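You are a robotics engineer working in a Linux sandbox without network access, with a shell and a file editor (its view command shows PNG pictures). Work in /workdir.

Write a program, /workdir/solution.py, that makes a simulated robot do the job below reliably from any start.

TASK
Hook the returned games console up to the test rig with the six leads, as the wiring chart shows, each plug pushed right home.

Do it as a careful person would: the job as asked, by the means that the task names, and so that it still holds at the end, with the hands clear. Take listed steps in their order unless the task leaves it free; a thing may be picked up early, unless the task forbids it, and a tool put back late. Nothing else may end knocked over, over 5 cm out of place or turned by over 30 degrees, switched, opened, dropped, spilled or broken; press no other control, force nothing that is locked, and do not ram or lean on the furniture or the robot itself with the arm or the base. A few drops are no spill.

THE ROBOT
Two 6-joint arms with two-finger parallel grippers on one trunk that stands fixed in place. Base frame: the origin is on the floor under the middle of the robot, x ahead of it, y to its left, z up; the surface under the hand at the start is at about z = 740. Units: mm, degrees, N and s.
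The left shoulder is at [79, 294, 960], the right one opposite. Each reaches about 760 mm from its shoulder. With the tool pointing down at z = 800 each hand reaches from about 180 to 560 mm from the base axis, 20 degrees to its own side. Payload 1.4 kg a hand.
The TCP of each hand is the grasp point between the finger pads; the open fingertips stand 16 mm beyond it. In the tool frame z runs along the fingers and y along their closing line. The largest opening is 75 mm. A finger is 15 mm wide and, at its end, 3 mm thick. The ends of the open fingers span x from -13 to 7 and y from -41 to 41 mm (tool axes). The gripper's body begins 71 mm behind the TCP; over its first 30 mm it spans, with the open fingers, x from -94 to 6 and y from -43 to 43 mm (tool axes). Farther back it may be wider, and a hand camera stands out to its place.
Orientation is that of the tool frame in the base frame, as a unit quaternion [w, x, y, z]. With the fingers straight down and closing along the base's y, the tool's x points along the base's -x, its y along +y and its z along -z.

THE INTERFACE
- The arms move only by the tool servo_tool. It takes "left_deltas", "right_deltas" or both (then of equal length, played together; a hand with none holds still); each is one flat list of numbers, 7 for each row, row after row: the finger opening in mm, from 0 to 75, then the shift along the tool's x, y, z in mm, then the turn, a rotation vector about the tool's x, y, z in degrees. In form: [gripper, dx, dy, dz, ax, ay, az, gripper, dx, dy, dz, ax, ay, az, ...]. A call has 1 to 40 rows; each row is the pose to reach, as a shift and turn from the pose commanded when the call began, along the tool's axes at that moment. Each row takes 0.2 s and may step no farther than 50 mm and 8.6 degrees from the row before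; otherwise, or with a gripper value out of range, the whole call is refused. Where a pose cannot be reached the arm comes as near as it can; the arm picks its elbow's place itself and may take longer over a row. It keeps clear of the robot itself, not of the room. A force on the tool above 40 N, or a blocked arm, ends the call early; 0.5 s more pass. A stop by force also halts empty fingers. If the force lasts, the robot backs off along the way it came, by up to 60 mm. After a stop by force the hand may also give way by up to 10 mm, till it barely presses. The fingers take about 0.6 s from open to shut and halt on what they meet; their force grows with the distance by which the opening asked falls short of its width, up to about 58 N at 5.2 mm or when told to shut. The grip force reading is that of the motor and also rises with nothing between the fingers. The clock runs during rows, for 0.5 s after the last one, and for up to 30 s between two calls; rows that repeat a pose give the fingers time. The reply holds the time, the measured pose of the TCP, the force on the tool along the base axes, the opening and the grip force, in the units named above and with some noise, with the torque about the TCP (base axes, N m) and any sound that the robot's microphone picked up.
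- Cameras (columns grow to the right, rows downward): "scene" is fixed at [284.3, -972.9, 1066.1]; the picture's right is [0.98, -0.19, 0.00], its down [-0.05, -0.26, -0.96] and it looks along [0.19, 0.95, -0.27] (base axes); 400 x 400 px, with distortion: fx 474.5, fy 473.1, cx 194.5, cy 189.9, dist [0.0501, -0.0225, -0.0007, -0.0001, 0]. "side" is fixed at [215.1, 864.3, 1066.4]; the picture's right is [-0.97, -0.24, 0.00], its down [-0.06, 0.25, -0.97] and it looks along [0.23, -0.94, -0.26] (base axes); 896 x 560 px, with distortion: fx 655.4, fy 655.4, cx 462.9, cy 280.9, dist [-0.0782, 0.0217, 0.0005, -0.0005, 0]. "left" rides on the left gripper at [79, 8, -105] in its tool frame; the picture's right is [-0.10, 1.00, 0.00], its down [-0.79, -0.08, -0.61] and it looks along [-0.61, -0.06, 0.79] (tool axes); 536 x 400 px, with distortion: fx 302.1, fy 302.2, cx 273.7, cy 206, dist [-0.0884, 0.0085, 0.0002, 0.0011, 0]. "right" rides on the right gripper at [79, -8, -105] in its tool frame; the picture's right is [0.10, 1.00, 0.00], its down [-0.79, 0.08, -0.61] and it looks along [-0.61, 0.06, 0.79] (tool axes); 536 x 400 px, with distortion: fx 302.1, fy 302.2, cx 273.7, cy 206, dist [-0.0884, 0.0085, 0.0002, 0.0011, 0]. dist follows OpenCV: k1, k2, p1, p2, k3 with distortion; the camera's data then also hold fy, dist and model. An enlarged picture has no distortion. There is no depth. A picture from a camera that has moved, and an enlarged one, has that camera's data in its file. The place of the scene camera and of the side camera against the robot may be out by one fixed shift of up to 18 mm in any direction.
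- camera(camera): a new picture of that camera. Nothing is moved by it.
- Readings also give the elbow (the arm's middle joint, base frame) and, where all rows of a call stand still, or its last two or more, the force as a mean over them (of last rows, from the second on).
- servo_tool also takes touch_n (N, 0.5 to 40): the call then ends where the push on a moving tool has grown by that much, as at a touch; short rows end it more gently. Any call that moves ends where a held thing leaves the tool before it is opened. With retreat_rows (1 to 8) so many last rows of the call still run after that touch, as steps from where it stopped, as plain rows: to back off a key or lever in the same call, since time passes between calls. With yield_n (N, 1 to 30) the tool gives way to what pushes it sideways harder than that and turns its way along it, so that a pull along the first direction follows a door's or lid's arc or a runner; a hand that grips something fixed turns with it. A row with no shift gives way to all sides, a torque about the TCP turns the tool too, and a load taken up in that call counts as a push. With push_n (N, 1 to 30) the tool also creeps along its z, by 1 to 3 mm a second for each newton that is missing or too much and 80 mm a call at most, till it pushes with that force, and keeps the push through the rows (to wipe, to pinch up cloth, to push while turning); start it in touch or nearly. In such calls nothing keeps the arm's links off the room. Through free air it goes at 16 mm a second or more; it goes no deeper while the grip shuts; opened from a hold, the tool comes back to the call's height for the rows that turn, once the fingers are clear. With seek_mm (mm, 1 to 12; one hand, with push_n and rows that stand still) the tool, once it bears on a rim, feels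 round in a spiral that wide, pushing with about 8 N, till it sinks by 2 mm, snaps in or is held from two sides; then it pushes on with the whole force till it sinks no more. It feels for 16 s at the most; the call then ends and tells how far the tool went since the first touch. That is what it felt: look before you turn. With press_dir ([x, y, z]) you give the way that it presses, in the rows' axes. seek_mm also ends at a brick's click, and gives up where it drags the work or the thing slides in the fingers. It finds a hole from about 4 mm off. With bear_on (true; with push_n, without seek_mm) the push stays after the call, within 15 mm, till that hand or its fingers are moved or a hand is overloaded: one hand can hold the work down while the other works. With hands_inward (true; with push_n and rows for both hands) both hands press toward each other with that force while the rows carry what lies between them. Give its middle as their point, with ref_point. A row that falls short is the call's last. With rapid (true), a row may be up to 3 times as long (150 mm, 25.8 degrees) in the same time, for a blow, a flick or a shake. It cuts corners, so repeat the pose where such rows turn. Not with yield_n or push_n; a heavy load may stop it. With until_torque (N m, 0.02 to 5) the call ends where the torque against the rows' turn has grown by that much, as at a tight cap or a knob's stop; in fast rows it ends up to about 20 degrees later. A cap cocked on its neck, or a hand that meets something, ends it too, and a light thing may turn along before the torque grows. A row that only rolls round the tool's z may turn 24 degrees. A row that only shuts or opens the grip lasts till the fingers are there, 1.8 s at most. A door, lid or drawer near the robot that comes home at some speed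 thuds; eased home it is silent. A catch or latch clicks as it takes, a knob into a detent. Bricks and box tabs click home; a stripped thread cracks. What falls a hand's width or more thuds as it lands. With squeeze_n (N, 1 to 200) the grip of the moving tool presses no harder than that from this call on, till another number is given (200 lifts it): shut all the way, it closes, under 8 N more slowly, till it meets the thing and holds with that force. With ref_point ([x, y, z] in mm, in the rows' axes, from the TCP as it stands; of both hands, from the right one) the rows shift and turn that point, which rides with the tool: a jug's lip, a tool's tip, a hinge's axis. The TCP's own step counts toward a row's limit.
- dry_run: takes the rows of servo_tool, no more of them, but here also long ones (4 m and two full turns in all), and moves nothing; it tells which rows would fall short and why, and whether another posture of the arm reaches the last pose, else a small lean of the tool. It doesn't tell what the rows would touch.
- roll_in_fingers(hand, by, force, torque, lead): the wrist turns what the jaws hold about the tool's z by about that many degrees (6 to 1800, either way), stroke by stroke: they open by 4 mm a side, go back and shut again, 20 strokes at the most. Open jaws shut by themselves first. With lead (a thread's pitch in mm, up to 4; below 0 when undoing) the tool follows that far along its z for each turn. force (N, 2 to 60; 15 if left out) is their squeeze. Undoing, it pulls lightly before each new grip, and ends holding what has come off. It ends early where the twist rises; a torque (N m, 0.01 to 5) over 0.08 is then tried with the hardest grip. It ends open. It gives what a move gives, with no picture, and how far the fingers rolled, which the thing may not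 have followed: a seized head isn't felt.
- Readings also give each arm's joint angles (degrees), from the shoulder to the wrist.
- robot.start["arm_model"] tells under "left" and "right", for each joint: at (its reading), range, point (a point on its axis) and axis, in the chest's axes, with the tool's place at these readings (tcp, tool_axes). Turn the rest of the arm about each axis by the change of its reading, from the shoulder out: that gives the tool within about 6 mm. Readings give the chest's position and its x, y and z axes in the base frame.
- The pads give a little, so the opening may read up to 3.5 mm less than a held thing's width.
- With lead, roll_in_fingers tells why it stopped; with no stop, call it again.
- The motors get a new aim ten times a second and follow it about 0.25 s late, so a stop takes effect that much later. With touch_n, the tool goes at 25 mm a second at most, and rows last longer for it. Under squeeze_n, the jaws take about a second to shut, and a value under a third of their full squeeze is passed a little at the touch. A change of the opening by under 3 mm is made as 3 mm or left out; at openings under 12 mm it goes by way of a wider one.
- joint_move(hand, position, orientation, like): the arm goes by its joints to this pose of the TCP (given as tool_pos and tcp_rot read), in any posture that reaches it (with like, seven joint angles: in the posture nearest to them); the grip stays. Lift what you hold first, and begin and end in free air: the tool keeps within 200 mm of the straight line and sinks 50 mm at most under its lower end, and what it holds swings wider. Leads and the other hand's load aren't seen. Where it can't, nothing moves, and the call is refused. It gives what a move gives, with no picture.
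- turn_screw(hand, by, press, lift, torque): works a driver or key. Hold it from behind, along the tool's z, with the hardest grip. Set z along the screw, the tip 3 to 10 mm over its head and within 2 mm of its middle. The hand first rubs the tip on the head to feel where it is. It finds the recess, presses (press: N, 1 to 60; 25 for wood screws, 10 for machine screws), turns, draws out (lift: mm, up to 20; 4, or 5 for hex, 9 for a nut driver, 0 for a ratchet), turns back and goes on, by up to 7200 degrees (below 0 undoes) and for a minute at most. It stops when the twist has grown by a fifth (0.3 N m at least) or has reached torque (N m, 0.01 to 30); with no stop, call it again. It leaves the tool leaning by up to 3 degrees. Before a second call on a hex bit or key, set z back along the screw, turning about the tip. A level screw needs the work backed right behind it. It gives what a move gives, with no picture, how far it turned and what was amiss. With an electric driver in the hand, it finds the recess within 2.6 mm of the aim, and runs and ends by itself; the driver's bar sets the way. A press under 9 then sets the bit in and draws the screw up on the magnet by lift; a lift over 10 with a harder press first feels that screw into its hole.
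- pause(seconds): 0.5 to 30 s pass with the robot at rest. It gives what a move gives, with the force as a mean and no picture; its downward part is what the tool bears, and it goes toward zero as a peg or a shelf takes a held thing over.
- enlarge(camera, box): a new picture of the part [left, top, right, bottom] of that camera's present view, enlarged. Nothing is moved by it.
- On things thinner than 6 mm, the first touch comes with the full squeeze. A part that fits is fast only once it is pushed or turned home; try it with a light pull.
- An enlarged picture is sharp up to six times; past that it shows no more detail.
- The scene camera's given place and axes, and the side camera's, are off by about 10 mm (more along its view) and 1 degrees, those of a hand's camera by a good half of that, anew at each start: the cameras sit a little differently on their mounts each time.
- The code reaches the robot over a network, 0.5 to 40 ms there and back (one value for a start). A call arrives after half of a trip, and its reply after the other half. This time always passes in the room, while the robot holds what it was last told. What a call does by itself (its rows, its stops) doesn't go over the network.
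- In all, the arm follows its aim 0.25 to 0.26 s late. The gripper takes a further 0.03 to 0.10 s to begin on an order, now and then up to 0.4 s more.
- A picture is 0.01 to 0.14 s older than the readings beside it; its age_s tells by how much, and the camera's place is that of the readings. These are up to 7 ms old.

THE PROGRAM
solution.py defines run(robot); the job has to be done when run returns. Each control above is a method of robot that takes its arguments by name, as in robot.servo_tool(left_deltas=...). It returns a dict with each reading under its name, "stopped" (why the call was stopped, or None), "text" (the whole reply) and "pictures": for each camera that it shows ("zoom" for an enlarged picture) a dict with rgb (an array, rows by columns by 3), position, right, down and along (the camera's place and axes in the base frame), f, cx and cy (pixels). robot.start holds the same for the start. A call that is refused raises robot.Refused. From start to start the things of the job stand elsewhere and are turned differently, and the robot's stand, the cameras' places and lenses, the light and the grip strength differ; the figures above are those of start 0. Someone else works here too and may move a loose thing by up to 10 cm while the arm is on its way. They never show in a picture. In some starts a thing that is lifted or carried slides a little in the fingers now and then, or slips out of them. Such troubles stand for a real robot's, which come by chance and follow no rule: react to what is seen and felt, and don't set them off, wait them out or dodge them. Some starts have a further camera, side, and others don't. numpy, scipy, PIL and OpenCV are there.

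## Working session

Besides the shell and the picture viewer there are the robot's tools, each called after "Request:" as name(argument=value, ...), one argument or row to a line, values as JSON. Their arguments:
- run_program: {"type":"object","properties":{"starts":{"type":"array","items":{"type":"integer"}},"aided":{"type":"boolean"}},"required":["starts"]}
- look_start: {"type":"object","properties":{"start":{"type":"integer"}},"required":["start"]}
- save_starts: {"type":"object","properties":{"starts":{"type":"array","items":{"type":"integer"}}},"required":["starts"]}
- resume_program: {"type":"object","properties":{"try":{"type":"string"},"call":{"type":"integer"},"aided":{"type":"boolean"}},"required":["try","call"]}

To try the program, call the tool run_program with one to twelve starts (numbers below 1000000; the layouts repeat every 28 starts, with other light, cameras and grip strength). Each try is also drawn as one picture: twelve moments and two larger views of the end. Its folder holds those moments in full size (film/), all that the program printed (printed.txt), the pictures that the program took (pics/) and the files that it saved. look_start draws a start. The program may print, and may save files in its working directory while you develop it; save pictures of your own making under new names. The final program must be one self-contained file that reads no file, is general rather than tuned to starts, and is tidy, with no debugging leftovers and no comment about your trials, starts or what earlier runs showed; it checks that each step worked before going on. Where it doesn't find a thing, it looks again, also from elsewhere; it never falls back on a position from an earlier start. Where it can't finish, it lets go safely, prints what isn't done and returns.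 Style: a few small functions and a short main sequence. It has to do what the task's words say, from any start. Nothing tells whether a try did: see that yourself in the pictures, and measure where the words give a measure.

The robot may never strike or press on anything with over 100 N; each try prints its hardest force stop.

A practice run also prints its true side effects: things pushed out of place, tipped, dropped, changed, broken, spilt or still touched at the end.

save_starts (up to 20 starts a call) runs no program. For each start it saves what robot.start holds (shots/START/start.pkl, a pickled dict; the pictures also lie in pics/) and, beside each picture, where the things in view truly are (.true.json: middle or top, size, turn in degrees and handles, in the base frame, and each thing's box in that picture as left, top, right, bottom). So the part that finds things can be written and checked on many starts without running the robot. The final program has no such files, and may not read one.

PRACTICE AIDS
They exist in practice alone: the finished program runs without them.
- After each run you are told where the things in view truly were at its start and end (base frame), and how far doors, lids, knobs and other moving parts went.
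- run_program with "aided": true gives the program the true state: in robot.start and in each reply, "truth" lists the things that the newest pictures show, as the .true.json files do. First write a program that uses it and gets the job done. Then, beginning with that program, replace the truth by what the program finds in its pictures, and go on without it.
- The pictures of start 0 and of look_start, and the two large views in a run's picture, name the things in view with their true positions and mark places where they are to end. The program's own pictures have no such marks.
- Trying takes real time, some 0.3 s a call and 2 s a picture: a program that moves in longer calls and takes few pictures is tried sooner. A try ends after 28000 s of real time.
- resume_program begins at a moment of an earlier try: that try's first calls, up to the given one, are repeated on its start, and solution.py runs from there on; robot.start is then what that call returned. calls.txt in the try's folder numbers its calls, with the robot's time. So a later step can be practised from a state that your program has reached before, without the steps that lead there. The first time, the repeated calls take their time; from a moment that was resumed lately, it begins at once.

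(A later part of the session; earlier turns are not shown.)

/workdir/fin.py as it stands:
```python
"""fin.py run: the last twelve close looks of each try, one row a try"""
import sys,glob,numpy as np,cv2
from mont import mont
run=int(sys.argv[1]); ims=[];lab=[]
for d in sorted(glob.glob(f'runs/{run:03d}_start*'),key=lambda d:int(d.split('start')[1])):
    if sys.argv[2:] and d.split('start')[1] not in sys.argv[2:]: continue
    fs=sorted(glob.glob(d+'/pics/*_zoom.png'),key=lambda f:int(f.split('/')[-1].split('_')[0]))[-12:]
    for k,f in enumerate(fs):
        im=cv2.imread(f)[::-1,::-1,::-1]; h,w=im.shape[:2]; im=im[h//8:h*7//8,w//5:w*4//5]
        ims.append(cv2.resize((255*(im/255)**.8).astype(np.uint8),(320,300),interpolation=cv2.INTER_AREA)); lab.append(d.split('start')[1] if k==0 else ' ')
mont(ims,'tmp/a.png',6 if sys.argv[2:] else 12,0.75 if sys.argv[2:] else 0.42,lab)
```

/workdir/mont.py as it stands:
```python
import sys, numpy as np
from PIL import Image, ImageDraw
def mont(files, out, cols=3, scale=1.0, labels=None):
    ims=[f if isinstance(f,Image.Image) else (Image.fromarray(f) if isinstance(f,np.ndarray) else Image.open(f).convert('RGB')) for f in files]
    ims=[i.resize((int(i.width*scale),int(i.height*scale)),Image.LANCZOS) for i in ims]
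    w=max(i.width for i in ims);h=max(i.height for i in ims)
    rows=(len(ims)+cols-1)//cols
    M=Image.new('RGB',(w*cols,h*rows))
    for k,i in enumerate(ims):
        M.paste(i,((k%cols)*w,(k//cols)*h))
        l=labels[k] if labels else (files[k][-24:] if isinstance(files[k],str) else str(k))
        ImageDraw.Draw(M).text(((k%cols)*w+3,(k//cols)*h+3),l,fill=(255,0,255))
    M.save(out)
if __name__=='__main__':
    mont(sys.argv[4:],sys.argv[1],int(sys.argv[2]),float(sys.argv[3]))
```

View /workdir/tmp/a.png

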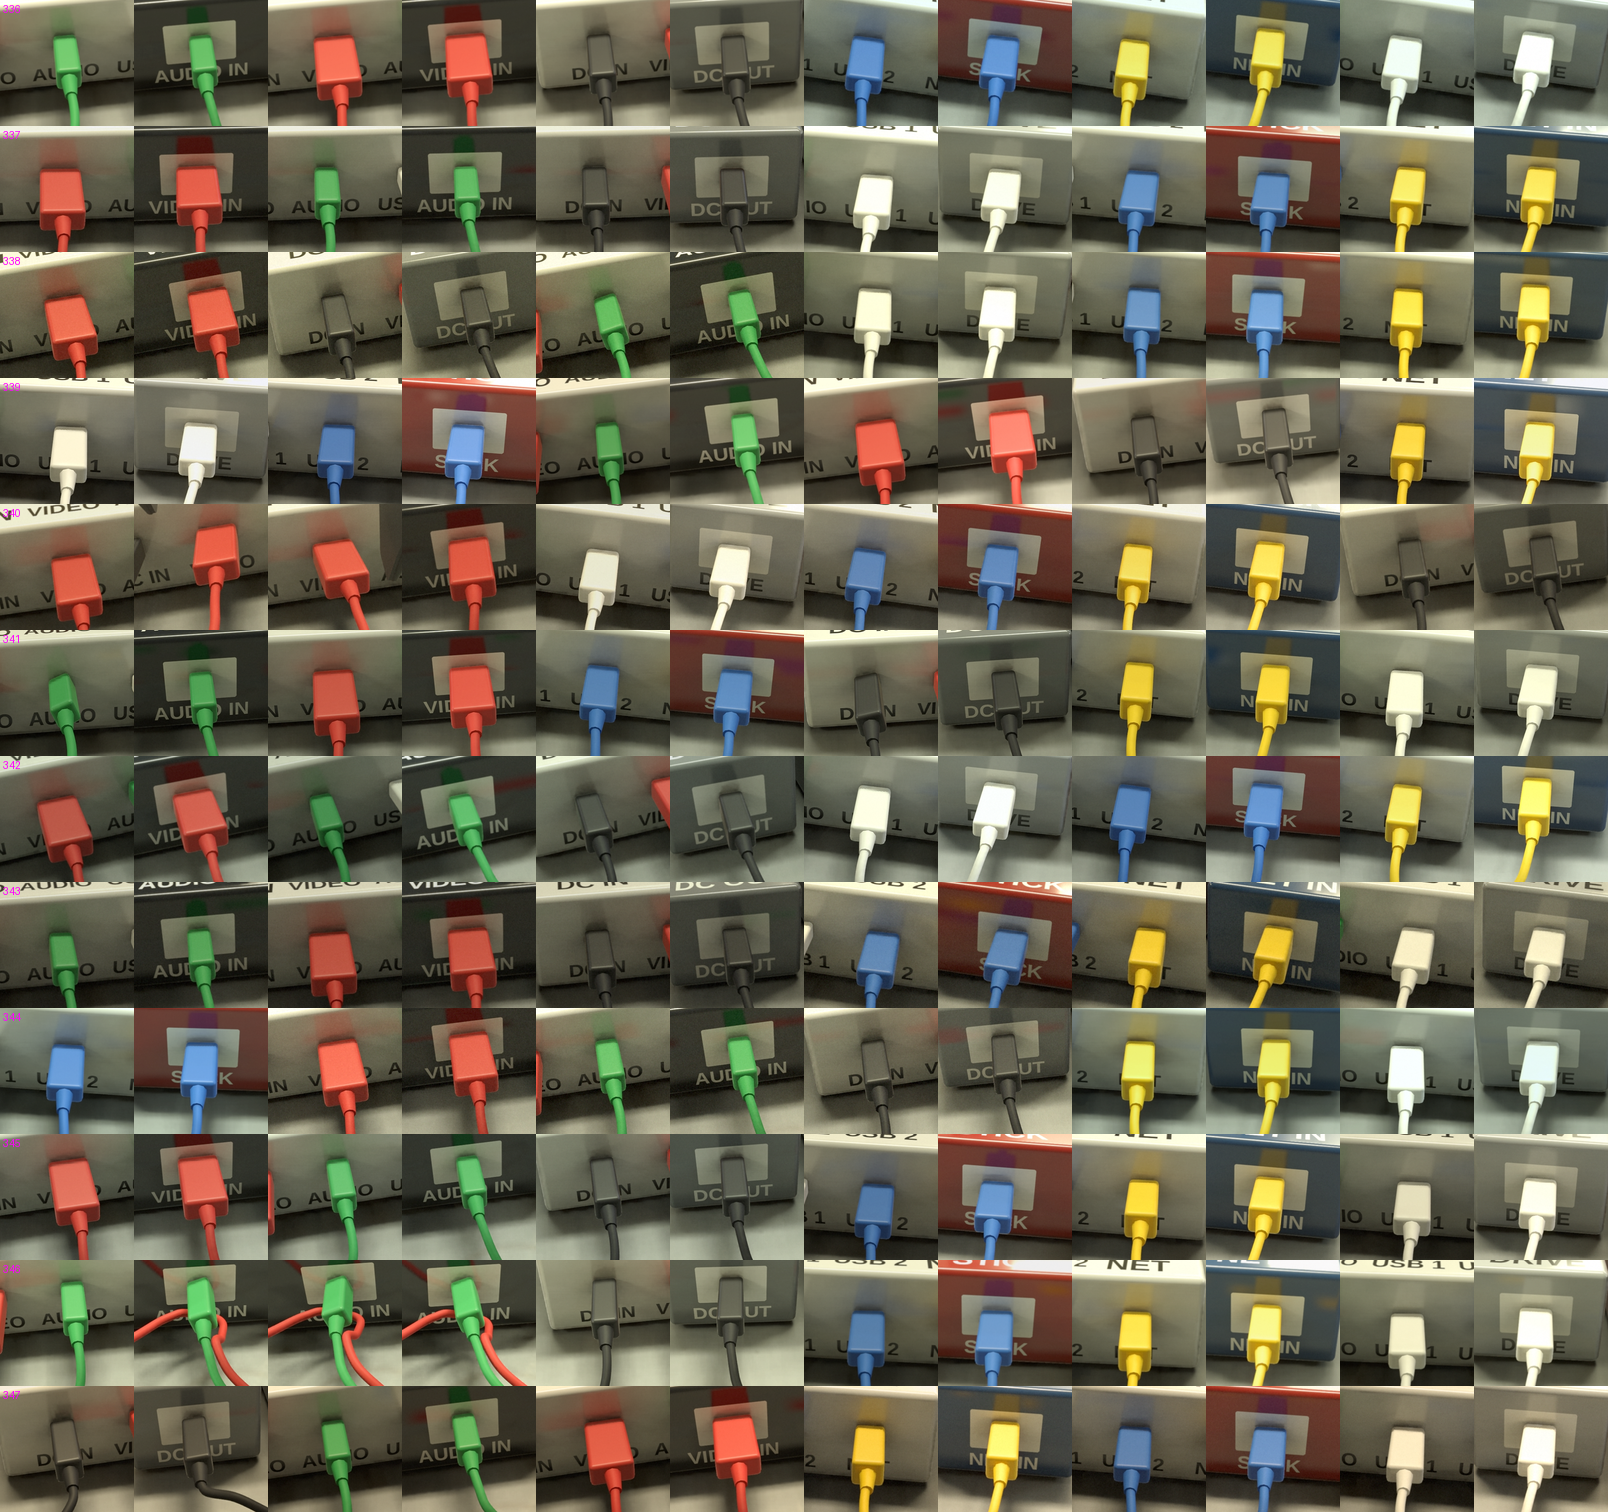

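```bash
cd /workdir && sed -n 1090,1586p solution.py
```

```text
FAR, NEAR, STEADY = (24, (12, 12, 8, 1.5, 1.5, 3)), (8, (4, 4, 4, 0.7, 0.7, 0.7)), (4, (1.5, 1.5, 1.5, 0.3, 0.3, 0.3))
ASKEW = 24, (20, 20, 15, 4, 4, 5)
SLID = (5, 0.2, 1.5, 2.5, 4, 0.3), steps(range(-13, 14), pitches=range(-15, 16, 3))
TURNED = (1, 0.2, 0.7, 1.5, 3, 0.3), steps(pitches=range(-12, 13, 2))
MAYBE_IN, SURELY_IN, WELL_IN = 0.4, 1.6, 4  # depths of a tip in its hole; at the last the plug stays there by itself
PRESSED = {"console": (16, (8, 3, 2, 0.4, 0.6, 2)), "rig": (12, (4, 3, 2, 0.4, 0.6, 0.6))}


class Dock:
    """A socket and the hand that serves it.  Places are those of the held plug's tip in the socket's frame.

    The motors read the tool's turn wrongly by some degrees.  The face's seen turn tells by how much, so turns are
    reckoned from it, while shifts go along the base's axes, to which the boxes stand square.
    """

    def __init__(self, hand, socket):
        self.hand, self.socket, self.lead = hand, socket, socket.lead
        self.held, self.rest, self.tilt, self.roll = None, None, TILT, 0

    @property
    def origin(self):
        return self.hand.place_of(self.socket)

    @property
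    def state(self):
        return self.hand.states[self.socket]

    @state.setter
    def state(self, state):
        self.hand.states[self.socket] = state

    @property
    def turn(self):
        return self.hand.turns[self.socket.face]

    def plan(self):
        """Lean the hand as much as the arm needs to reach the socket: sideways for a round tip, else forward."""
        for k in range(3):
            self.tilt, self.roll = (TILT, -13 * k * self.hand.sign) if len(self.lead.hole) == 1 else (TILT + 5 * k, 0)
            self.held = np.linalg.inv(hold_on(self.lead, tilt=self.tilt))
            if self.hand.can_reach(self.tool_for((self.lead.tip + 25, 0, 0))):
                break

    def tip(self):
        return self.held @ pose((self.lead.tip, 0, -self.lead.glow))

    def tool_for(self, place, angles=(0, 0, 0)):
        square = pose(place, np.add(angles, (self.roll, 0, 0))) @ np.linalg.inv(self.tip())
        tool = self.turn @ square
        tool[:3, 3] = self.origin + square[:3, 3]
        return tool

    def where(self):
        square = self.turn.T @ self.hand.tool
        square[:3, 3] = self.hand.tool[:3, 3] - self.origin
        return (square @ self.tip())[:3, 3]

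    def frame(self, view):
        """Where the socket appears in a view."""
        return pose(view.tool[:3, 3]) @ self.turn @ pose(self.origin - view.tool[:3, 3])

    def see(self, reach, spread, least=4, view=None):
        """Look at the face again.  Tells whether enough of its marks were seen."""
        if view is None:
            view = self.hand.look()
            view.hide(apply(view.tool @ self.held, body_corners(self.lead, 0.5)))
        seen, count = fit_socket(view, self.socket, self.frame(view), spread, reach)
        if count >= least:
            note_face(self.hand, view, self.socket, seen)
        return count >= least

    def line_up(self, place, within, tries):
        self.hand.line_up(self.tool_for(place), (18, 0, 0), within, tries)

    def aim(self, place, force=0.0, angles=(0, 0, 0)):
        return self.hand.aim_for(self.tool_for(place, angles), (force, 0, 0), self.tip()[:3, 3])

    def see_held(self, *searches):
        """Find how the plug sits between the pads, by the first of these searches that fits well."""
        hand, held, least = self.hand, self.held, 0.4
        check(grips(hand, self.lead), "the plug has slipped")
        view = hand.look(apply(hand.tool @ held, (-10, 0, 0)), 30)
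        for search in searches:
            plug, share = fit_plug(view, self.lead, view.tool @ held, *search, hand.bench, held=True)
            if share > least:
                self.held, least = np.linalg.solve(view.tool, plug), share + 0.15
            if share > 0.6:
                break

    def back_off(self):
        self.hand.send(self.aim((-12, *self.where()[1:])), speed=120)


def inspect(dock):
    """Look at the socket with the open hand.  Gives the depth to which a plug's tip is in it, or None if it's empty.

    A suspect plug that can't be seen standing straight and deep in it is put in doubt.
    """
    hand, lead, face, misfit = dock.hand, dock.lead, dock.socket.face, False
    suspect = dock.state == HOME and dock.socket in hand.suspects
    for x, y in ((-65, 0), (-85, -30), (-85, 30)):
        view = look_from(hand, dock.origin + (x, y, 68), TILT)
        if dock.see(24, (15, 15, 12, 2, 2, 3), 12, view) or dock.see(12, (5, 5, 5, 1, 1, 1.5), 6, view):
            view = hand.look(dock.origin - (12, 0, 0), 55)
            dock.see(*STEADY, view=view)
            hole = match_mark(view, dock.frame(view), dock.socket, marks(dock.socket)[0], 4, 0.3)
            if hole and hole[2] > 0.92:
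                return None
            home = dock.frame(view) @ pose(turn=(dock.roll, 0, 0))
            plug, share = fit_plug(view, lead, home, (8, 1.2, 1, 2 + abs(dock.roll), 0.8, 2),
                                   steps(range(2 - lead.tip, 2), range(-2, 3), range(-2, 3)), hand.bench)
            out = -offset(home, plug)[0]
            if share > 0.63 and (out < 6.5 or not suspect):
                return lead.tip - out
            misfit = True
        elif y == 0:
            find_face(hand, face, hand.faces[face])
    if suspect and misfit:
        dock.state = DOUBTFUL
    return None if dock.state == EMPTY else lead.tip


def approach(dock):
    """Bring the lifted plug before its socket, turning it only when well off the boxes."""
    hand, ahead = dock.hand, dock.tool_for((-60, 0, 50))
    hand.send(pose((min(0, ahead[0, 3] - hand.aim[0, 3]), 0, 0)) @ hand.aim, ahead)
    dock.line_up((-35, 0, 28), 3, 4)
    dock.see_held(SLID)
    found = dock.see(*FAR, least=7) or dock.see(*NEAR, least=6) or dock.see(*ASKEW, least=8)
    check(found, "the socket isn't to be seen")
    dock.line_up((-16, 0, 16), 2, 2)
    dock.see(*NEAR)


def come_to(dock, place, within):
    """Line the tip up at a place as the camera sees it."""
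    for _ in range(4):
        dock.line_up(place, within, 4)
        if not dock.see(*STEADY):
            dock.see(*NEAR)
        if np.linalg.norm((dock.where() - place)[1:]) < 1.3 * within:
            break


def feel_face(dock):
    """Touch the face over the socket, to learn how far along the camera's line of sight the tip is."""
    come_to(dock, (-10, 0, 8), 1)
    dock.hand.send(dock.aim((2, 0, 8)), dock.aim((3.5, 0, 8), 3), speed=15, wait=1)
    dock.see(*NEAR)
    sight = apply(np.linalg.inv(dock.held), dock.hand.mount[:3, 3]) * (1, 0, 1)
    dock.held = dock.held @ pose(-dock.where()[0] * sight / sight[0])
    dock.see_held(TURNED, SLID)
    dock.back_off()


def is_in(dock, depth):
    return dock.where()[0] > depth and np.linalg.norm(dock.where()[1:]) < 3.4


def enter(dock, y, z):
    """Set the tip to the hole with this offset and press lightly."""
    come_to(dock, (-6, y, z), 0.5)
    stroke = [dock.aim((x, y, z)) for x in np.linspace(-6, 0.5, 5)]
    dock.hand.send(*stroke[1:], *(dock.aim((0.5 + force / 5, y, z), force) for force in range(1, 11)), wait=1,
                   may_stop=True)
    dock.see(*PRESSED[dock.socket.face])
    dock.see_held(TURNED, SLID)


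def shove(dock, force, rock):
    """Push for a second while rocking the plug about its tip."""
    place = dock.where() + (3, 0, 0)
    aims = [dock.aim(place, max(5, share * force), swing * rock)
            for share, swing in ((0.55, 1), (1, 1), (1, 0.3), (1, -0.6), (1, -1), (0.55, -0.5), (0, 0))]
    dock.hand.send(*aims, speed=740, may_stop=True)


def push_home(dock, hardest=39):
    """Push ever harder till the plug snaps in, or has come out of the hole."""
    hand = dock.hand
    for force in range(15, hardest + 1, 6):
        depth = MAYBE_IN if force == 15 else SURELY_IN
        for rock in (2 + force / 25) * np.eye(3):
            shove(dock, force, rock)
            if hand.stopped:
                dock.see(*PRESSED[dock.socket.face])
            if hand.snapped or not is_in(dock, depth):
                break
        dock.see(*PRESSED[dock.socket.face])
        if hand.snapped or not is_in(dock, SURELY_IN):
            break
        dock.see_held(TURNED, SLID)


def plug_in(dock):
    """Bring the held plug to its socket and push it till it snaps home or stands well in."""
    hand, pushes, drift = dock.hand, 0, 0
    approach(dock)
    for y, z in ((0, 0), (0, 0), (0, 1.4), (0, -1.2), (1.2, 0), (-1.2, 0)):
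        if y == z == 0:
            feel_face(dock)
        enter(dock, y - drift, z)
        miss = dock.where()[1] - y
        drift += 0.6 * miss * (2 < abs(miss) < 8)
        if is_in(dock, MAYBE_IN) and not hand.snapped:
            push_home(dock)
            pushes += 1
        if hand.snapped or pushes == 3 or is_in(dock, WELL_IN):
            break
        dock.back_off()


def grip_again(dock, depth, lower_by, play):
    """Grip a plug that stands so deep in its socket afresh, coming down with so much play between the fingers."""
    dock.plan()
    dock.held, dock.hand.grip = dock.held @ pose((0, 0, lower_by)), dock.lead.body[1] + play
    dock.line_up((depth - 10, 0, 35), 2, 2)
    dock.see(*NEAR)
    come_to(dock, (depth, 0, 0), 0.8)
    dock.hand.send(dock.hand.aim, grip=0, wait=3)


def push_again(dock, depth):
    grip_again(dock, depth, 0, 16)
    check(grips(dock.hand, dock.lead), "the plug isn't squarely between the fingers")
    push_home(dock)


def make_sure(dock):
    """Try whether a plug is fast: it has to snap in at a push or else withstand a light pull.

    The grip is low and wide enough for one that droops or stands askew.
    """
    hand = dock.hand
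    grip_again(dock, dock.lead.tip, 7, 28)
    if grips(hand, dock.lead):
        push_home(dock, 27)
    if not hand.snapped:
        dock.back_off()
        if not dock.see(*PRESSED[dock.socket.face]):
            dock.see(*FAR)
        hand.snapped = grips(hand, dock.lead) and is_in(dock, dock.lead.tip - 5)


def serve(dock, work, *arguments):
    """Work on a plug and note how it stands then.  One that won't stay in its socket is laid back on the bench."""
    hand = dock.hand
    hand.snapped = False
    with suppress(Setback):
        work(dock, *arguments)
        if hand.snapped:
            shove(dock, 18, np.zeros(3))  # a plug may snap in a little short of its stop
    hand.relax()
    if hand.snapped:
        dock.state = HOME
        hand.suspects.discard(dock.socket)
    elif work is plug_in:
        dock.state = STANDING if is_in(dock, WELL_IN) else EMPTY
    else:
        dock.state = DOUBTFUL if dock.where()[0] > WELL_IN else EMPTY
    if dock.state == EMPTY and hand.grip == 0 and hand.opening > 3:
        put_back(hand, dock.rest)




# ---------------------------------------------------------------- the job

Job = namedtuple("Job", "hand lead docks taken")  # taken: points on the bench that the other leads take up


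def ports(job):
    return [dock.origin for dock in job.docks if dock.state == HOME]


def inner_first(hand, ends):
    return sorted(ends, key=lambda plug: plug[1, 3] * hand.sign)


def first_end_first(job, ends):
    """A lead's ends in their order: the console's first, unless that leaves much slack or the other out of reach."""
    inner, outer = inner_first(job.hand, ends)
    spans = [np.linalg.norm(dock.origin - (70, 0, 0) - other[:3, 3]) for dock, other in zip(job.docks, (outer, inner))]
    dragged = outer @ pose((min(0, job.lead.cable - spans[0]), 0, 0))
    handy = job.hand.strain(dragged @ hold_on(job.lead)) < 8
    return [inner, outer] if handy and spans[0] + 120 > spans[1] else [outer, inner]


def cable_pinch(job, views, point, sign):
    """The tool's pose for a pinch of the lead's cable, as near to a point as may be, or with sign -1 as far from it."""
    strands = [strand for view in views for strand in spot_strands(view, job.lead, bench_height(job.hand))]
    for strand in sorted(strands, key=lambda strand: sign * np.linalg.norm(strand[:3, 3] - point)):
        for yaw in sorted((heading(strand), heading(strand) - 180), key=abs):
            tool = tool_at(strand[:3, 3] + (0, 0, FINGERTIP - 2.5), yaw, TILT)
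            if finger_room(job.hand, tool, 30) > 20 and can_pinch(job.hand, tool, 30):
                return tool
    raise Setback("no free stretch of the cable is to be seen")


def draw_out(job, views):
    """Pinch the cable of a plug that is hidden or out of reach, and draw it out onto the open bench."""
    hand, anchor = job.hand, (*ports(job), job.docks[0].origin)[0] - (45, 0, 0)
    tool = cable_pinch(job, views, anchor, -1)
    hand.travel(pose((0, 0, 70)) @ tool)
    tool = cable_pinch(job, [hand.look()], tool[:3, 3], 1)
    hand.grip = 30
    hand.line_up(pose((0, 0, 18)) @ tool, (0, 0, -35), 1.5, 2)
    lower(hand, tool, -upward(tool), 20)
    hand.send(hand.aim, grip=0, wait=3)
    way = (anchor - tool[:3, 3]) * (1, 1, 0)
    way[0] -= min(np.linalg.norm(way), 170)
    drag(hand, pose(way * min(1, 120 / np.linalg.norm(way))) @ hand.aim)


def find_plug(job, attempt):
    """Go over one of the lead's loose plugs.  Gives its pose, and whether another cable runs along it."""
    views = survey(job.hand, (0, 20, -20)[attempt % 3])
    plugs = loose_plugs(job.hand, views, job.lead, ports(job))
    if plugs and not ports(job):
        ends = first_end_first(job, both_ends(job.lead, plugs))
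        plugs = ends + [plug for plug in plugs if not any(plug is end for end in ends)]
    for plug in [plug for plug in plugs if may_be_loose(job.hand, job.lead, plug, ports(job))][:4]:
        with suppress(Setback):
            return hover(job.hand, job.lead, plug, ports(job))
    if attempt > 1:
        draw_out(job, views)
    raise Setback("no loose plug is within reach")


def freer_place(job, plug, pinch):
    """A pose near a plug's where it would lie handier for the arm and clearer of the boxes and the other cables.

    A rolled plug is to go well forward, to draw out the bends of its cable that keep it so.
    """
    def placed(shift, turn):
        return pose(spot + shift, (0, 0, turn)) @ pose(-spot) @ level(plug)

    def worth(move):
        (shift, turn), place, forward = move, placed(*move), move[0] @ plug[:3, 0]
        room = room_before_boxes(hand, apply(place, body_corners(lead, tip=lead.tip))).min()
        tug = sum(np.linalg.norm(spot + shift - port) - max(np.linalg.norm(spot - port), 0.9 * lead.cable)
                  for port in ports(job))
        return (min(clearance(job.taken, spot + shift), 32) + 2 * min(room, 28 + roll) - 3 * max(0, tug)
                - 2 * max(-5, hand.strain(place @ hold_on(lead))) - 2 * max(0, hand.strain(place @ pinch))
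                - 0.15 * np.linalg.norm(shift) - 0.7 * abs(turn) + 0.25 * min(0, forward) + roll / 150 * forward)

    hand, lead, spot, roll = job.hand, job.lead, grip_spot(job.lead, plug), min(abs(marked_roll(plug)), 50)
    shifts = [far * pose(turn=(0, 0, way))[:3, 0] for far in (25, 40, 55, 75) for way in range(0, 360, 30)]
    return placed(*max(itertools.product(shifts, (0, -35, 35)), key=worth))


def pull_clear(job, plug, attempt):
    """Draw a plug to a freer place by its cable and roll it flat on the way; one on edge either way round by turns."""
    hand, lead, plug = job.hand, job.lead, hover(job.hand, job.lead, plug, ports(job))[0]
    back = 12 if marked_roll(plug) else (17, 24, 32)[attempt % 3]
    if abs(roll_of(plug)) > 60 and attempt % 3 == 1:
        plug = plug @ pose(turn=(180, 0, 0))
    hold, room = plan_pinch(hand, lead, plug, back)
    check(hold is not None, "the plug is out of reach")
    place = freer_place(job, plug, hold)
    close_on(hand, lead, plug, hold, room, 18, 20)
    drag(hand, laid_flat(hand, hand.aim, plug, place))


def fill(job, attempt):
    """Take a loose plug to an empty socket; where that fails, leave it ready for another try."""
    hand, (plug, covered) = job.hand, find_plug(job, attempt)
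    dock = [dock for dock in job.docks if dock.state != HOME][-1 if plug[1, 0] * hand.sign > 0 else 0]
    if covered and attempt % 6 < 4:
        job.taken.extend(lane([plug @ pose((x, 0, 0)) for x in (40, -100)]))
        return pull_clear(job, plug, attempt)
    dock.plan()
    try:
        dock.held = pick_up(hand, job.lead, plug, dock.tilt)
    except Crowded:
        let_go(hand)
        return pull_clear(job, plug, attempt)
    dock.rest = laid_flat(hand, pose((0, 0, -75)) @ hand.aim, plug, level(plug))
    serve(dock, plug_in)


def tend(job, attempt):
    """Look at a lead's two sockets and do the next thing that they need.  Tells whether both plugs were home."""
    for dock in job.docks:
        depth = inspect(dock)
        if depth is None or dock.rest is None:
            dock.state = EMPTY
        elif dock.state == DOUBTFUL:
            serve(dock, make_sure)
            return False
        elif dock.state != HOME:
            serve(dock, push_again, depth)
            return False
    if len(ports(job)) == 2:
        return True
    fill(job, attempt)
    return False


def connect(job, attempts):
    """Work on a lead till both of its plugs are seen home.  Tells whether they already were."""
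    for attempt in attempts:
        with suppress(Setback):
            if tend(job, attempt):
                break
        let_go(job.hand)
    park(job.hand)
    return attempt == attempts[0]


def look_round(hands):
    """Learn how the cameras sit and find the boxes with each hand.  Gives each hand's views of the bench."""
    guess, views = np.array([535, -60, BENCH + SOCKET_HEIGHT]), {}
    for hand in hands.values():
        park(hand)
    for hand in hands.values():
        hand.find_fingertips([look_from(hand, (x, hand.sign * y, 880), -5)
                              for x, y in ((355, 330), (380, 200), (368, 70))])
        check(find_face(hand, "rig", guess), "the rig isn't to be seen")
        guess = hand.faces["rig"]
        check(find_face(hand, "console", guess - (10, 0, 0)), "the console isn't to be seen")
        views[hand.side] = survey(hand)
        park(hand)
    return views


def bow(one, other):
    """Points that a lead takes up when it's plugged into these two docks: its cable's bow, and room by its plugs."""
    half, turn = (one.origin - other.origin)[1] / 2, np.linspace(0, np.pi, 50)
    deep = np.sqrt(max(0, 2 * ((one.lead.cable + 6) / np.pi) ** 2 - half ** 2))
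    cable = (one.origin + other.origin)[:2] / 2 + np.c_[-40 - deep * np.sin(turn), half * np.cos(turn)]
    return [*cable, *(dock.origin[:2] + (x, y) for dock in (one, other) for x in (-55, -35, -15) for y in (-14, 0, 14))]


def hooks(taken, docks, ends):
    """How many of a lead's ends would lie inside a bow and carry its cable along to a socket outside it."""
    def inside(point):
        return cv2.pointPolygonTest(cv2.convexHull(np.float32(taken)), point[:2].tolist(), False) > 0

    return sum(inside(grip_spot(dock.lead, plug)) and not inside(dock.origin - (30, 0, 0))
               for dock, plug in zip(docks, inner_first(docks[0].hand, ends)))


def hindrance(first, later, ends):
    """How much it hampers the work to plug in the first pair of docks before the later one."""
    def crowding(lead, taken, room):
        return sum(max(0, room - clearance(taken, grip_spot(lead, plug))) ** 2 for plug in ends[lead])

    lead, taken, cable = later[0].lead, bow(*first), lane(ends[later[0].lead])
    detours = [sum(np.linalg.norm(dock.origin[:2] - (40, 0) - point) for dock in later) - lead.cable
               for point in taken if clearance(cable, point) < 7]
    inward = 0 < later[0].socket.y / first[0].socket.y < 1
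    return (crowding(lead, taken, 40) + 8 * crowding(first[0].lead, cable, first[0].lead.body[1] / 2 + 16)
            + 0.1 * (max([40] + detours) - 40) ** 2 + 1500 * hooks(taken, later, ends[lead]) + 120 * inward)


def plan_jobs(docks, ends, under):
    """The leads in the order that takes the upper ones first and keeps each clearest of the other cables."""
    pairs = {lead: [dock for dock in docks if dock.lead is lead] for lead in LEADS}
    costs = {(a, b): hindrance(pairs[a], pairs[b], ends) + 1500 * ((a, b) in under)
             for a, b in itertools.permutations(LEADS, 2)}
    order = min(itertools.permutations(LEADS), key=lambda leads: sum(map(costs.get, itertools.combinations(leads, 2))))
    return [Job(pairs[lead][0].hand, lead, pairs[lead], [point for first in order[:k] for point in bow(*pairs[first])])
            for k, lead in enumerate(order)]


def make_room(job, ends):
    """Draw this lead's plugs aside where an earlier lead's cable would come to lie over them."""
    covered = [plug for plug in ends[job.lead] if clearance(job.taken, grip_spot(job.lead, plug)) < 18]
    job.taken.extend(point for lead in LEADS if lead is not job.lead for point in lane(ends[lead]))
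    for plug in covered:
        for attempt in range(2):
            with suppress(Setback):
                pull_clear(job, plug, attempt)
                break
            let_go(job.hand)
        park(job.hand)


def run(robot):
    states, suspects = dict.fromkeys(SOCKETS, EMPTY), set()
    hands = {side: Hand(robot, side, states, suspects) for side in ("left", "right")}
    docks = [Dock(hands[socket.lead.hand], socket) for socket in SOCKETS]
    with suppress(Setback):
        views = look_round(hands)
        ends = {lead: both_ends(lead, loose_plugs(hands[lead.hand], views[lead.hand], lead)) for lead in LEADS}
        jobs = plan_jobs(docks, ends, crossings(hands, views, ends))
        for job in jobs:
            make_room(job, ends)
        for first in range(0, 24, 6):
            untouched = [connect(job, range(first, first + 6)) for job in jobs]
            if all(untouched):
                break
    for socket in SOCKETS:
        if states[socket] != HOME:
            print(f"Not done: the {socket.lead.name} plug isn't home in {socket.label}.")
```

```bash
cd /workdir && python3 fin.py 54 337 347 336 && head -5 runs/054_start337/calls.txt | cut -c1-300 && grep -n -i "click\|snap\|sound" runs/054_start337/calls.txt | cut -c1-200 | head -30
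```

```text
1 0.8 s joint_move
2 3.0 s servo_tool
3 3.8 s joint_move
4 5.2 s servo_tool
5 6.6 s servo_tool
```

View /workdir/tmp/a.png

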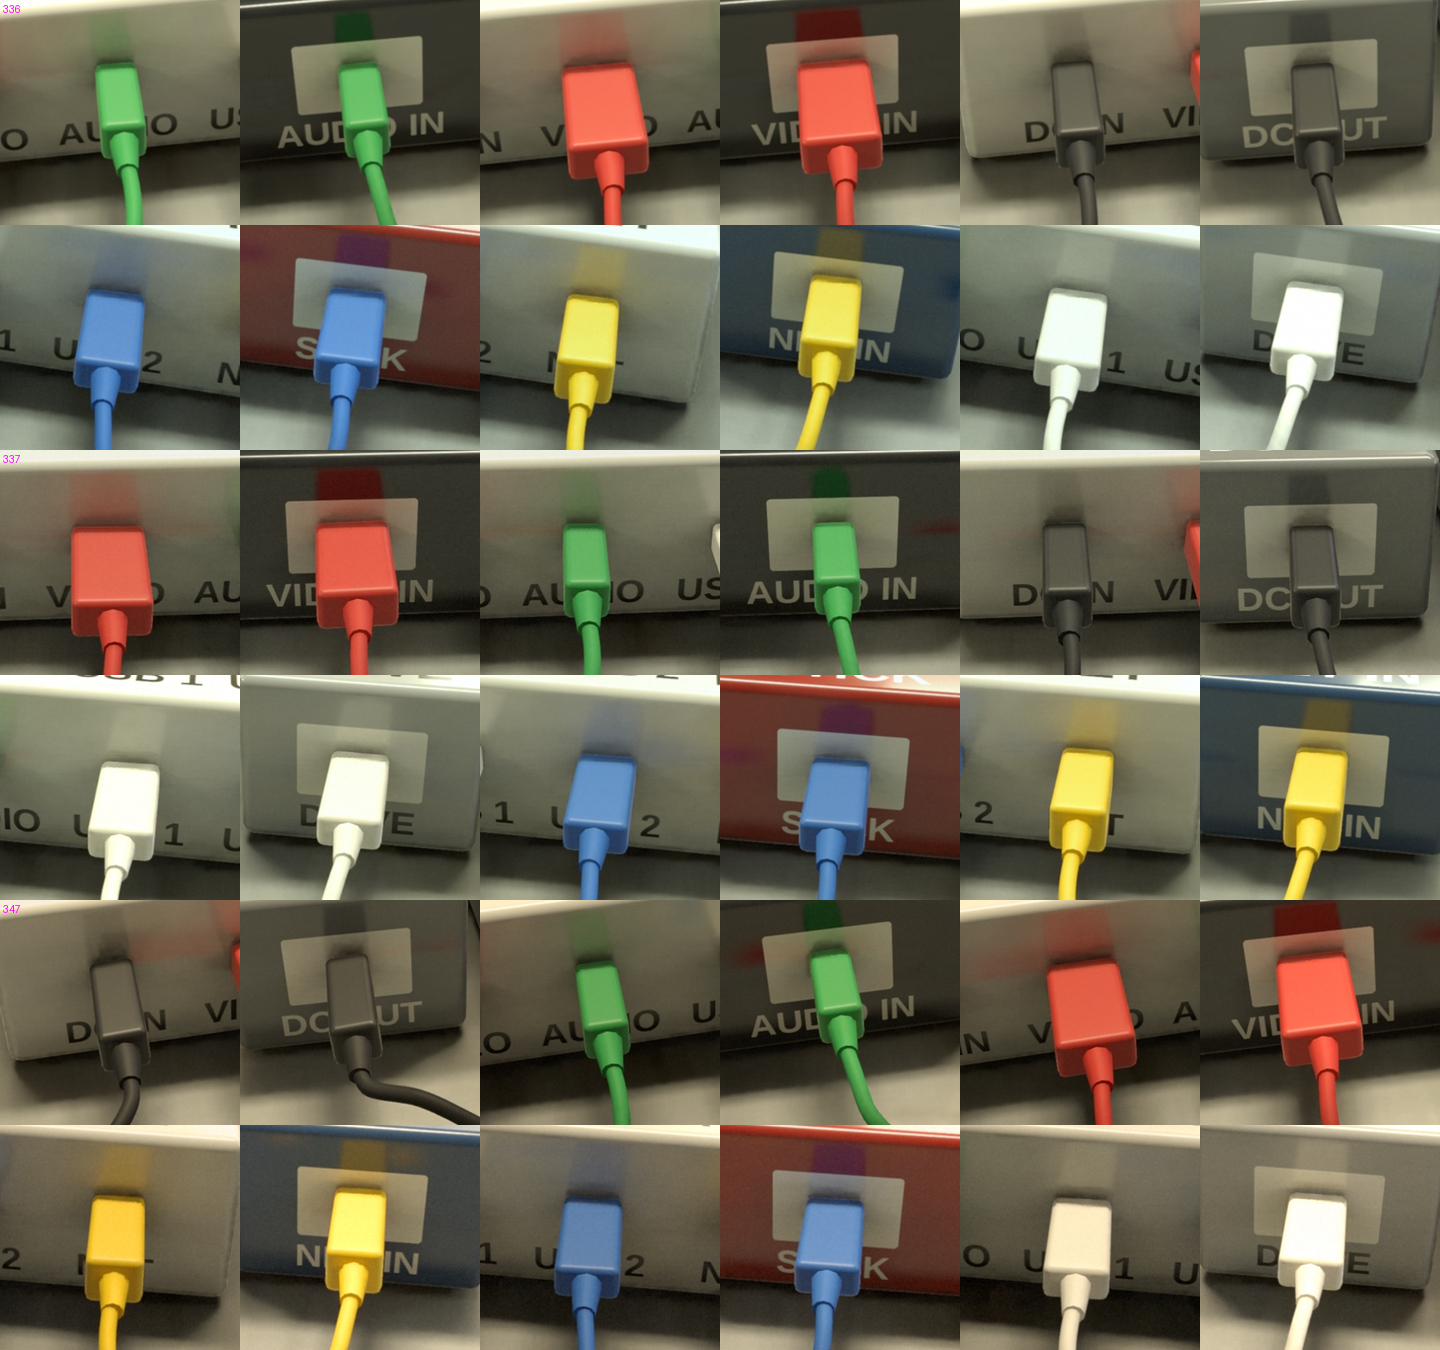

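```bash
cd /workdir && sed -n 560,800p solution.py
```

```text
        self.states, self.suspects = states, suspects
        self.model = {key: np.array(value, float) for key, value in robot.start["arm_model"][side].items()}
        self.chest = np.round(robot.start["chest position"])
        self.snapped, self.grip, self.lag, self.drive, self.sags = False, 75, np.zeros(6), np.zeros(6), [np.zeros(6)]
        self.read(robot.start)
        self.aim, self.aim_known = self.tool, False
        self.lens = View(robot.start["pictures"][side])
        self.told_mount = self.mount = None
        self.bench, self.faces, self.turns = None, {}, {}

    def call(self, control, **arguments):
        try:
            reply = getattr(self.robot, control)(**arguments)
        except self.robot.Refused as refusal:
            raise Setback(str(refusal)) from refusal
        self.listen(str(reply.get("heard")))
        return reply

    def listen(self, heard):
        """A plug snaps as it goes home and pops as it comes loose: then all are suspect, and the near ones in doubt."""
        self.snapped = (self.snapped or "snap" in heard) and "pop" not in heard
        if "pop" in heard:
            self.suspects.update(self.filled())
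            self.states.update({socket: DOUBTFUL for socket in self.filled()
                                if abs(self.place_of(socket)[1] - self.tool[1, 3]) < 40})

    def filled(self):
        return [socket for socket in SOCKETS if self.states[socket] != EMPTY]

    def place_of(self, socket):
        return self.faces[socket.face] + (0, socket.y, 0)

    def read(self, reply):
        w, x, y, z = reply[self.side + "_tcp_rot"]
        self.tool = pose(reply[self.side + "_tool_pos"], np.degrees(Rotation.from_quat([x, y, z, w]).as_rotvec()))
        self.opening = reply[self.side + "_width"]
        self.posture = list(reply[self.side + "_joint angles"])
        self.joints = np.array(self.posture)[JOINTS]
        self.stopped = reply.get("stopped") or "out of reach" in reply.get("text", "")

    def forward(self, joints):
        """The tool's pose at these joint angles, and how it shifts and turns for a degree of each."""
        T, axes, pivots = pose(self.chest), [], []
        for k, angle in zip(JOINTS, joints):
            axis, pivot = unit(self.model["axis"][k]), self.model["point"][k]
            axes.append(T[:3, :3] @ axis)
            pivots.append(apply(T, pivot))
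            T = T @ pose(pivot, axis * (angle - self.model["at"][k])) @ pose(-pivot)
        T = T @ pose(self.model["tcp"], np.degrees(Rotation.from_matrix(self.model["tool_axes"].T).as_rotvec()))
        return T, np.c_[np.radians(np.cross(axes, T[:3, 3] - pivots)), axes].T

    def inverse(self, tool):
        joints = self.joints.copy()
        joints[2] = max(joints[2], 45)  # from a straight elbow the search might bend it the wrong way
        for _ in range(30):
            T, J = self.forward(joints)
            step = np.linalg.lstsq(J, (offset(T, tool).reshape(2, 3) @ T[:3, :3].T).ravel(), rcond=None)[0]
            joints += step * min(1, 20 / (abs(step).max() + 1e-9))
            if abs(step).max() < 1e-3:
                break
        return (joints + 180) % 360 - 180

    def jump(self, tool):
        """Go by the joints, in free air."""
        x, y, z, w = Rotation.from_matrix(tool[:3, :3]).as_quat().tolist()
        self.read(self.call("joint_move", hand=self.side, position=tool[:3, 3].tolist(), orientation=[w, x, y, z],
                            like=self.posture))
        self.aim, self.aim_known = tool, not self.stopped

    def send(self, *aims, speed=150, grip=None, wait=0, may_stop=False):
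        """Lead the arm's aim through these poses."""
        self.grip = self.grip if grip is None else grip
        path = [self.aim]
        for aim in aims:
            start, step = path[-1], offset(path[-1], aim)
            rows = int(max(np.linalg.norm(step[:3]) / (0.2 * speed), np.linalg.norm(step[3:]) / max(8, speed / 30))) + 1
            path += [moved(start, step * (k + 1) / rows) for k in range(rows)]
        path = path[1:] + path[-1:] * wait
        for first in range(0, len(path), 40):
            part = path[first:first + 40]
            rows = [float(value) for aim in part for value in (self.grip, *offset(self.aim, aim))]
            self.read(self.call("servo_tool", **{self.side + "_deltas": rows}, rapid=speed > 250))
            self.aim = part[-1]
            if self.stopped:
                self.aim, self.aim_known = self.tool, False
                check(may_stop, "the arm was stopped")
                return

    def rise(self):
        """Go up into free air, and there make sure of the aim, drawing back so that a stretched arm bends again."""
        if self.aim[2, 3] < 830:
            self.send(pose((0, 0, 850 - self.aim[2, 3])) @ self.aim, may_stop=True)
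        if not self.aim_known:
            with suppress(Setback):
                self.jump(pose((-20, 0, np.clip(870 - self.tool[2, 3], -10, 15))) @ self.tool)

    def travel(self, tool, may_stop=False):
        """Rise and go to a pose with open fingers, turning the way round that the wrist can."""
        self.rise()
        self.lag = np.median(self.sags, 0) + self.drive
        midway = self.forward((self.joints + self.inverse(tool)) / 2)[0]
        midway[:3, 3] = (self.aim + tool)[:3, 3] / 2
        self.send(midway, tool, speed=240 if self.aim_known else 60, grip=75, may_stop=may_stop)

    def strain(self, tool):
        """By how many degrees a joint would leave its handy range at this pose; below 0 where there's some to spare."""
        joints, (low, high) = self.inverse(tool), self.model["range"][JOINTS].T
        if abs(offset(self.forward(joints)[0], tool)).max() > 1:
            return 99
        return max(24 - joints[2], joints[2] - high[2] + 15, *(low + 3 - joints), *(joints - high + 3))

    def can_reach(self, tool):
        return self.strain(tool) < 0

    def joints_for(self, tool):
        check(self.strain(tool) < 12, "the arm would be overstretched")
        return self.inverse(tool)

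    def line_up(self, tool, run, within, tries):
        """Come to rest at a pose after a run, so that each joint's friction is taken up for going on that way."""
        goal = self.joints_for(tool)
        run_up = goal - self.inverse(pose(np.negative(run)) @ tool)
        drive, run_up = np.sign(run_up) * FRICTION, np.sign(run_up) * np.maximum(abs(run_up), RUN_UP)
        self.lag, self.drive = self.lag - self.drive + drive, drive
        for _ in range(tries):
            self.send(*(self.forward(goal + self.lag - share * run_up)[0] for share in (1, 1, *np.linspace(1, 0, 9))))
            error, miss = goal - self.inverse(self.tool), self.tool[:3, 3] - tool[:3, 3]
            self.lag += np.clip(error, -2, 2) * np.clip(abs(error) / 0.3, 0.5, 1)
            self.lag = drive + np.clip(self.lag - drive, -MOST_SAG, MOST_SAG)
            if np.linalg.norm(np.cross(miss, unit(run))) < within and np.linalg.norm(miss) < 3 * within:
                self.sags.append(self.lag - drive)
                break
        check(np.linalg.norm(miss) < 16, "the hand is held back")

    def aim_for(self, tool, push=(0, 0, 0), point=(0, 0, 0)):
        """The aim that brings the lined-up tool to a pose, and makes a point of it push there with a force."""
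        joints = self.joints_for(tool)
        wrench = np.r_[push, np.cross(tool[:3, :3] @ point, push) * np.radians(1)]
        torque = np.degrees(self.forward(joints)[1].T @ wrench) / 1000
        return self.forward(joints + self.lag + np.degrees(torque / STIFFNESS))[0]

    def relax(self):
        """Stop pushing on what the tool holds or touches."""
        self.send(self.forward(self.inverse(self.tool) + self.lag - self.drive)[0], speed=240, may_stop=True)

    def view(self, picture):
        """A picture of this hand's camera, with the fingers masked."""
        view = View(picture)
        if self.mount is None:
            self.told_mount = self.mount = np.linalg.solve(self.tool, view.camera)
        view.tool = view.camera @ np.linalg.inv(self.told_mount)
        view.camera = view.tool @ self.mount
        for piece in (*finger_pieces(self.opening, 0.3), corners((-94, -62, -85), (9, 62, -58))):
            view.hide(apply(view.tool, piece))
        return view

    def look(self, at=None, span=0):
        """The camera's whole view, or an enlarged one that reaches span mm to each side of a point."""
        if at is None:
            return self.view(self.call("camera", camera=self.side)["pictures"][self.side])
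        self.lens.camera, size = self.tool @ self.mount, np.array(self.lens.rgb.shape[1::-1])
        half = size / 2 * np.clip(2 * span * self.lens.scale(at) / size[0], 1 / 6, 0.98)
        middle = np.clip(self.lens.pixel(at), half, size - half)
        box = np.round(np.r_[middle - half, middle + half]).astype(int).tolist()
        return self.view(self.call("enlarge", camera=self.side, box=box)["pictures"]["zoom"])

    def find_fingertips(self, views):
        """Learn where the camera sits against the open fingers, from views in which only they stay the same."""
        slopes, angles = grid(np.arange(-0.55, 0.55, 0.001), np.radians(np.arange(20, 44, 0.05)))
        rays = np.stack([-np.sin(angles), slopes, np.cos(angles)], -1)
        image = np.max([v.sample(v.pixel(v.eye + 99 * rays @ v.tool[:3, :3].T))[0].mean(2) for v in views], 0)
        dark = np.uint8(image < (np.percentile(image, 60) + np.percentile(image, 4)) / 2)
        dark = cv2.morphologyEx(dark, cv2.MORPH_OPEN, np.ones((51, 1)))
        tips = []
        for columns in (slopes[0] < 0, slopes[0] >= 0):
            _, parts = cv2.connectedComponents(dark * columns)
            finger = parts == np.bincount(parts[-1][parts[-1] > 0]).argmax()
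            row = np.argmax(finger.sum(1) > 6) + 20
            tips.append((angles[row, 0], slopes[row][finger[row]].mean()))
        (angle, slope), (skew, spread) = np.mean(tips, 0), np.subtract(tips[1], tips[0])
        sight = np.array([-np.sin(angle), slope, np.cos(angle)])
        self.mount = pose(turn=-np.degrees(skew / spread) * sight) @ self.mount
        self.mount[:3, 3] = (FINGER_BACK, 0, 11.3) - sight * (self.opening + 2.9) / spread
        self.bench = np.median(views[1].rgb[:150].reshape(-1, 3), 0)


def upward(tool):
    """The steepest way up between the fingers, for a millimetre of height."""
    return (np.array([0, 0, 1]) - tool[2, 1] * tool[:3, 1]) / (1 - tool[2, 1] ** 2)


def let_go(hand):
    """Open the fingers a little and draw them up and away."""
    if hand.grip == 0:
        hand.send(hand.aim, grip=hand.opening + 10, wait=2, may_stop=True)
    if hand.aim[2, 3] < 820:
        clear = pose(30 * unit(upward(hand.aim)) - (6, 0, 0)) @ hand.aim
        hand.send(clear, pose((-14, 0, 850 - clear[2, 3])) @ clear, speed=100, may_stop=True)


def park(hand):
    let_go(hand)
    for _ in range(3):
        hand.travel(tool_at((330, hand.sign * 480, 900)), may_stop=True)
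        if not hand.stopped:
            break


# ---------------------------------------------------------------- finding things

def look_from(hand, point, tilt):
    """A view with the open hand at a point, leaning forward by the tilt or as much more as the arm needs."""
    for tool in (tool_at(point, 0, tilt + more) for more in range(0, 30, 4)):
        if hand.can_reach(tool):
            hand.travel(tool, may_stop=True)
            break
    return hand.look()


def squared(view, seen):
    """Where the hand would have to go to reach the origin of a frame that is seen turned, though it stands square."""
    return view.tool[:3, 3] + (seen[:3, 3] - view.tool[:3, 3]) @ seen[:3, :3]


def note_face(hand, view, socket, seen):
    """Keep the place of the middle of a socket's face, and the turn with which this hand sees it."""
    hand.faces[socket.face] = squared(view, seen) - (0, socket.y, 0)
    hand.turns[socket.face] = pose(-seen[:3, 3]) @ seen


def search_socket(view, socket, guess):
    """The best fit of a socket near the guess or beside it, and the number of marks that agree with it."""
    best = guess, 0
    for z, y in itertools.product((0, 25, -25), (0, -35, 35, -70, 70, -105, 105, -140, 140)):
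        fit = fit_socket(view, socket, guess @ pose((0, y, z)), (20, 40, 20, 4, 4, 5), 24)
        best = max(best, fit, key=lambda fit: fit[1])
        if best[1] >= 20:
            break
    return best
```

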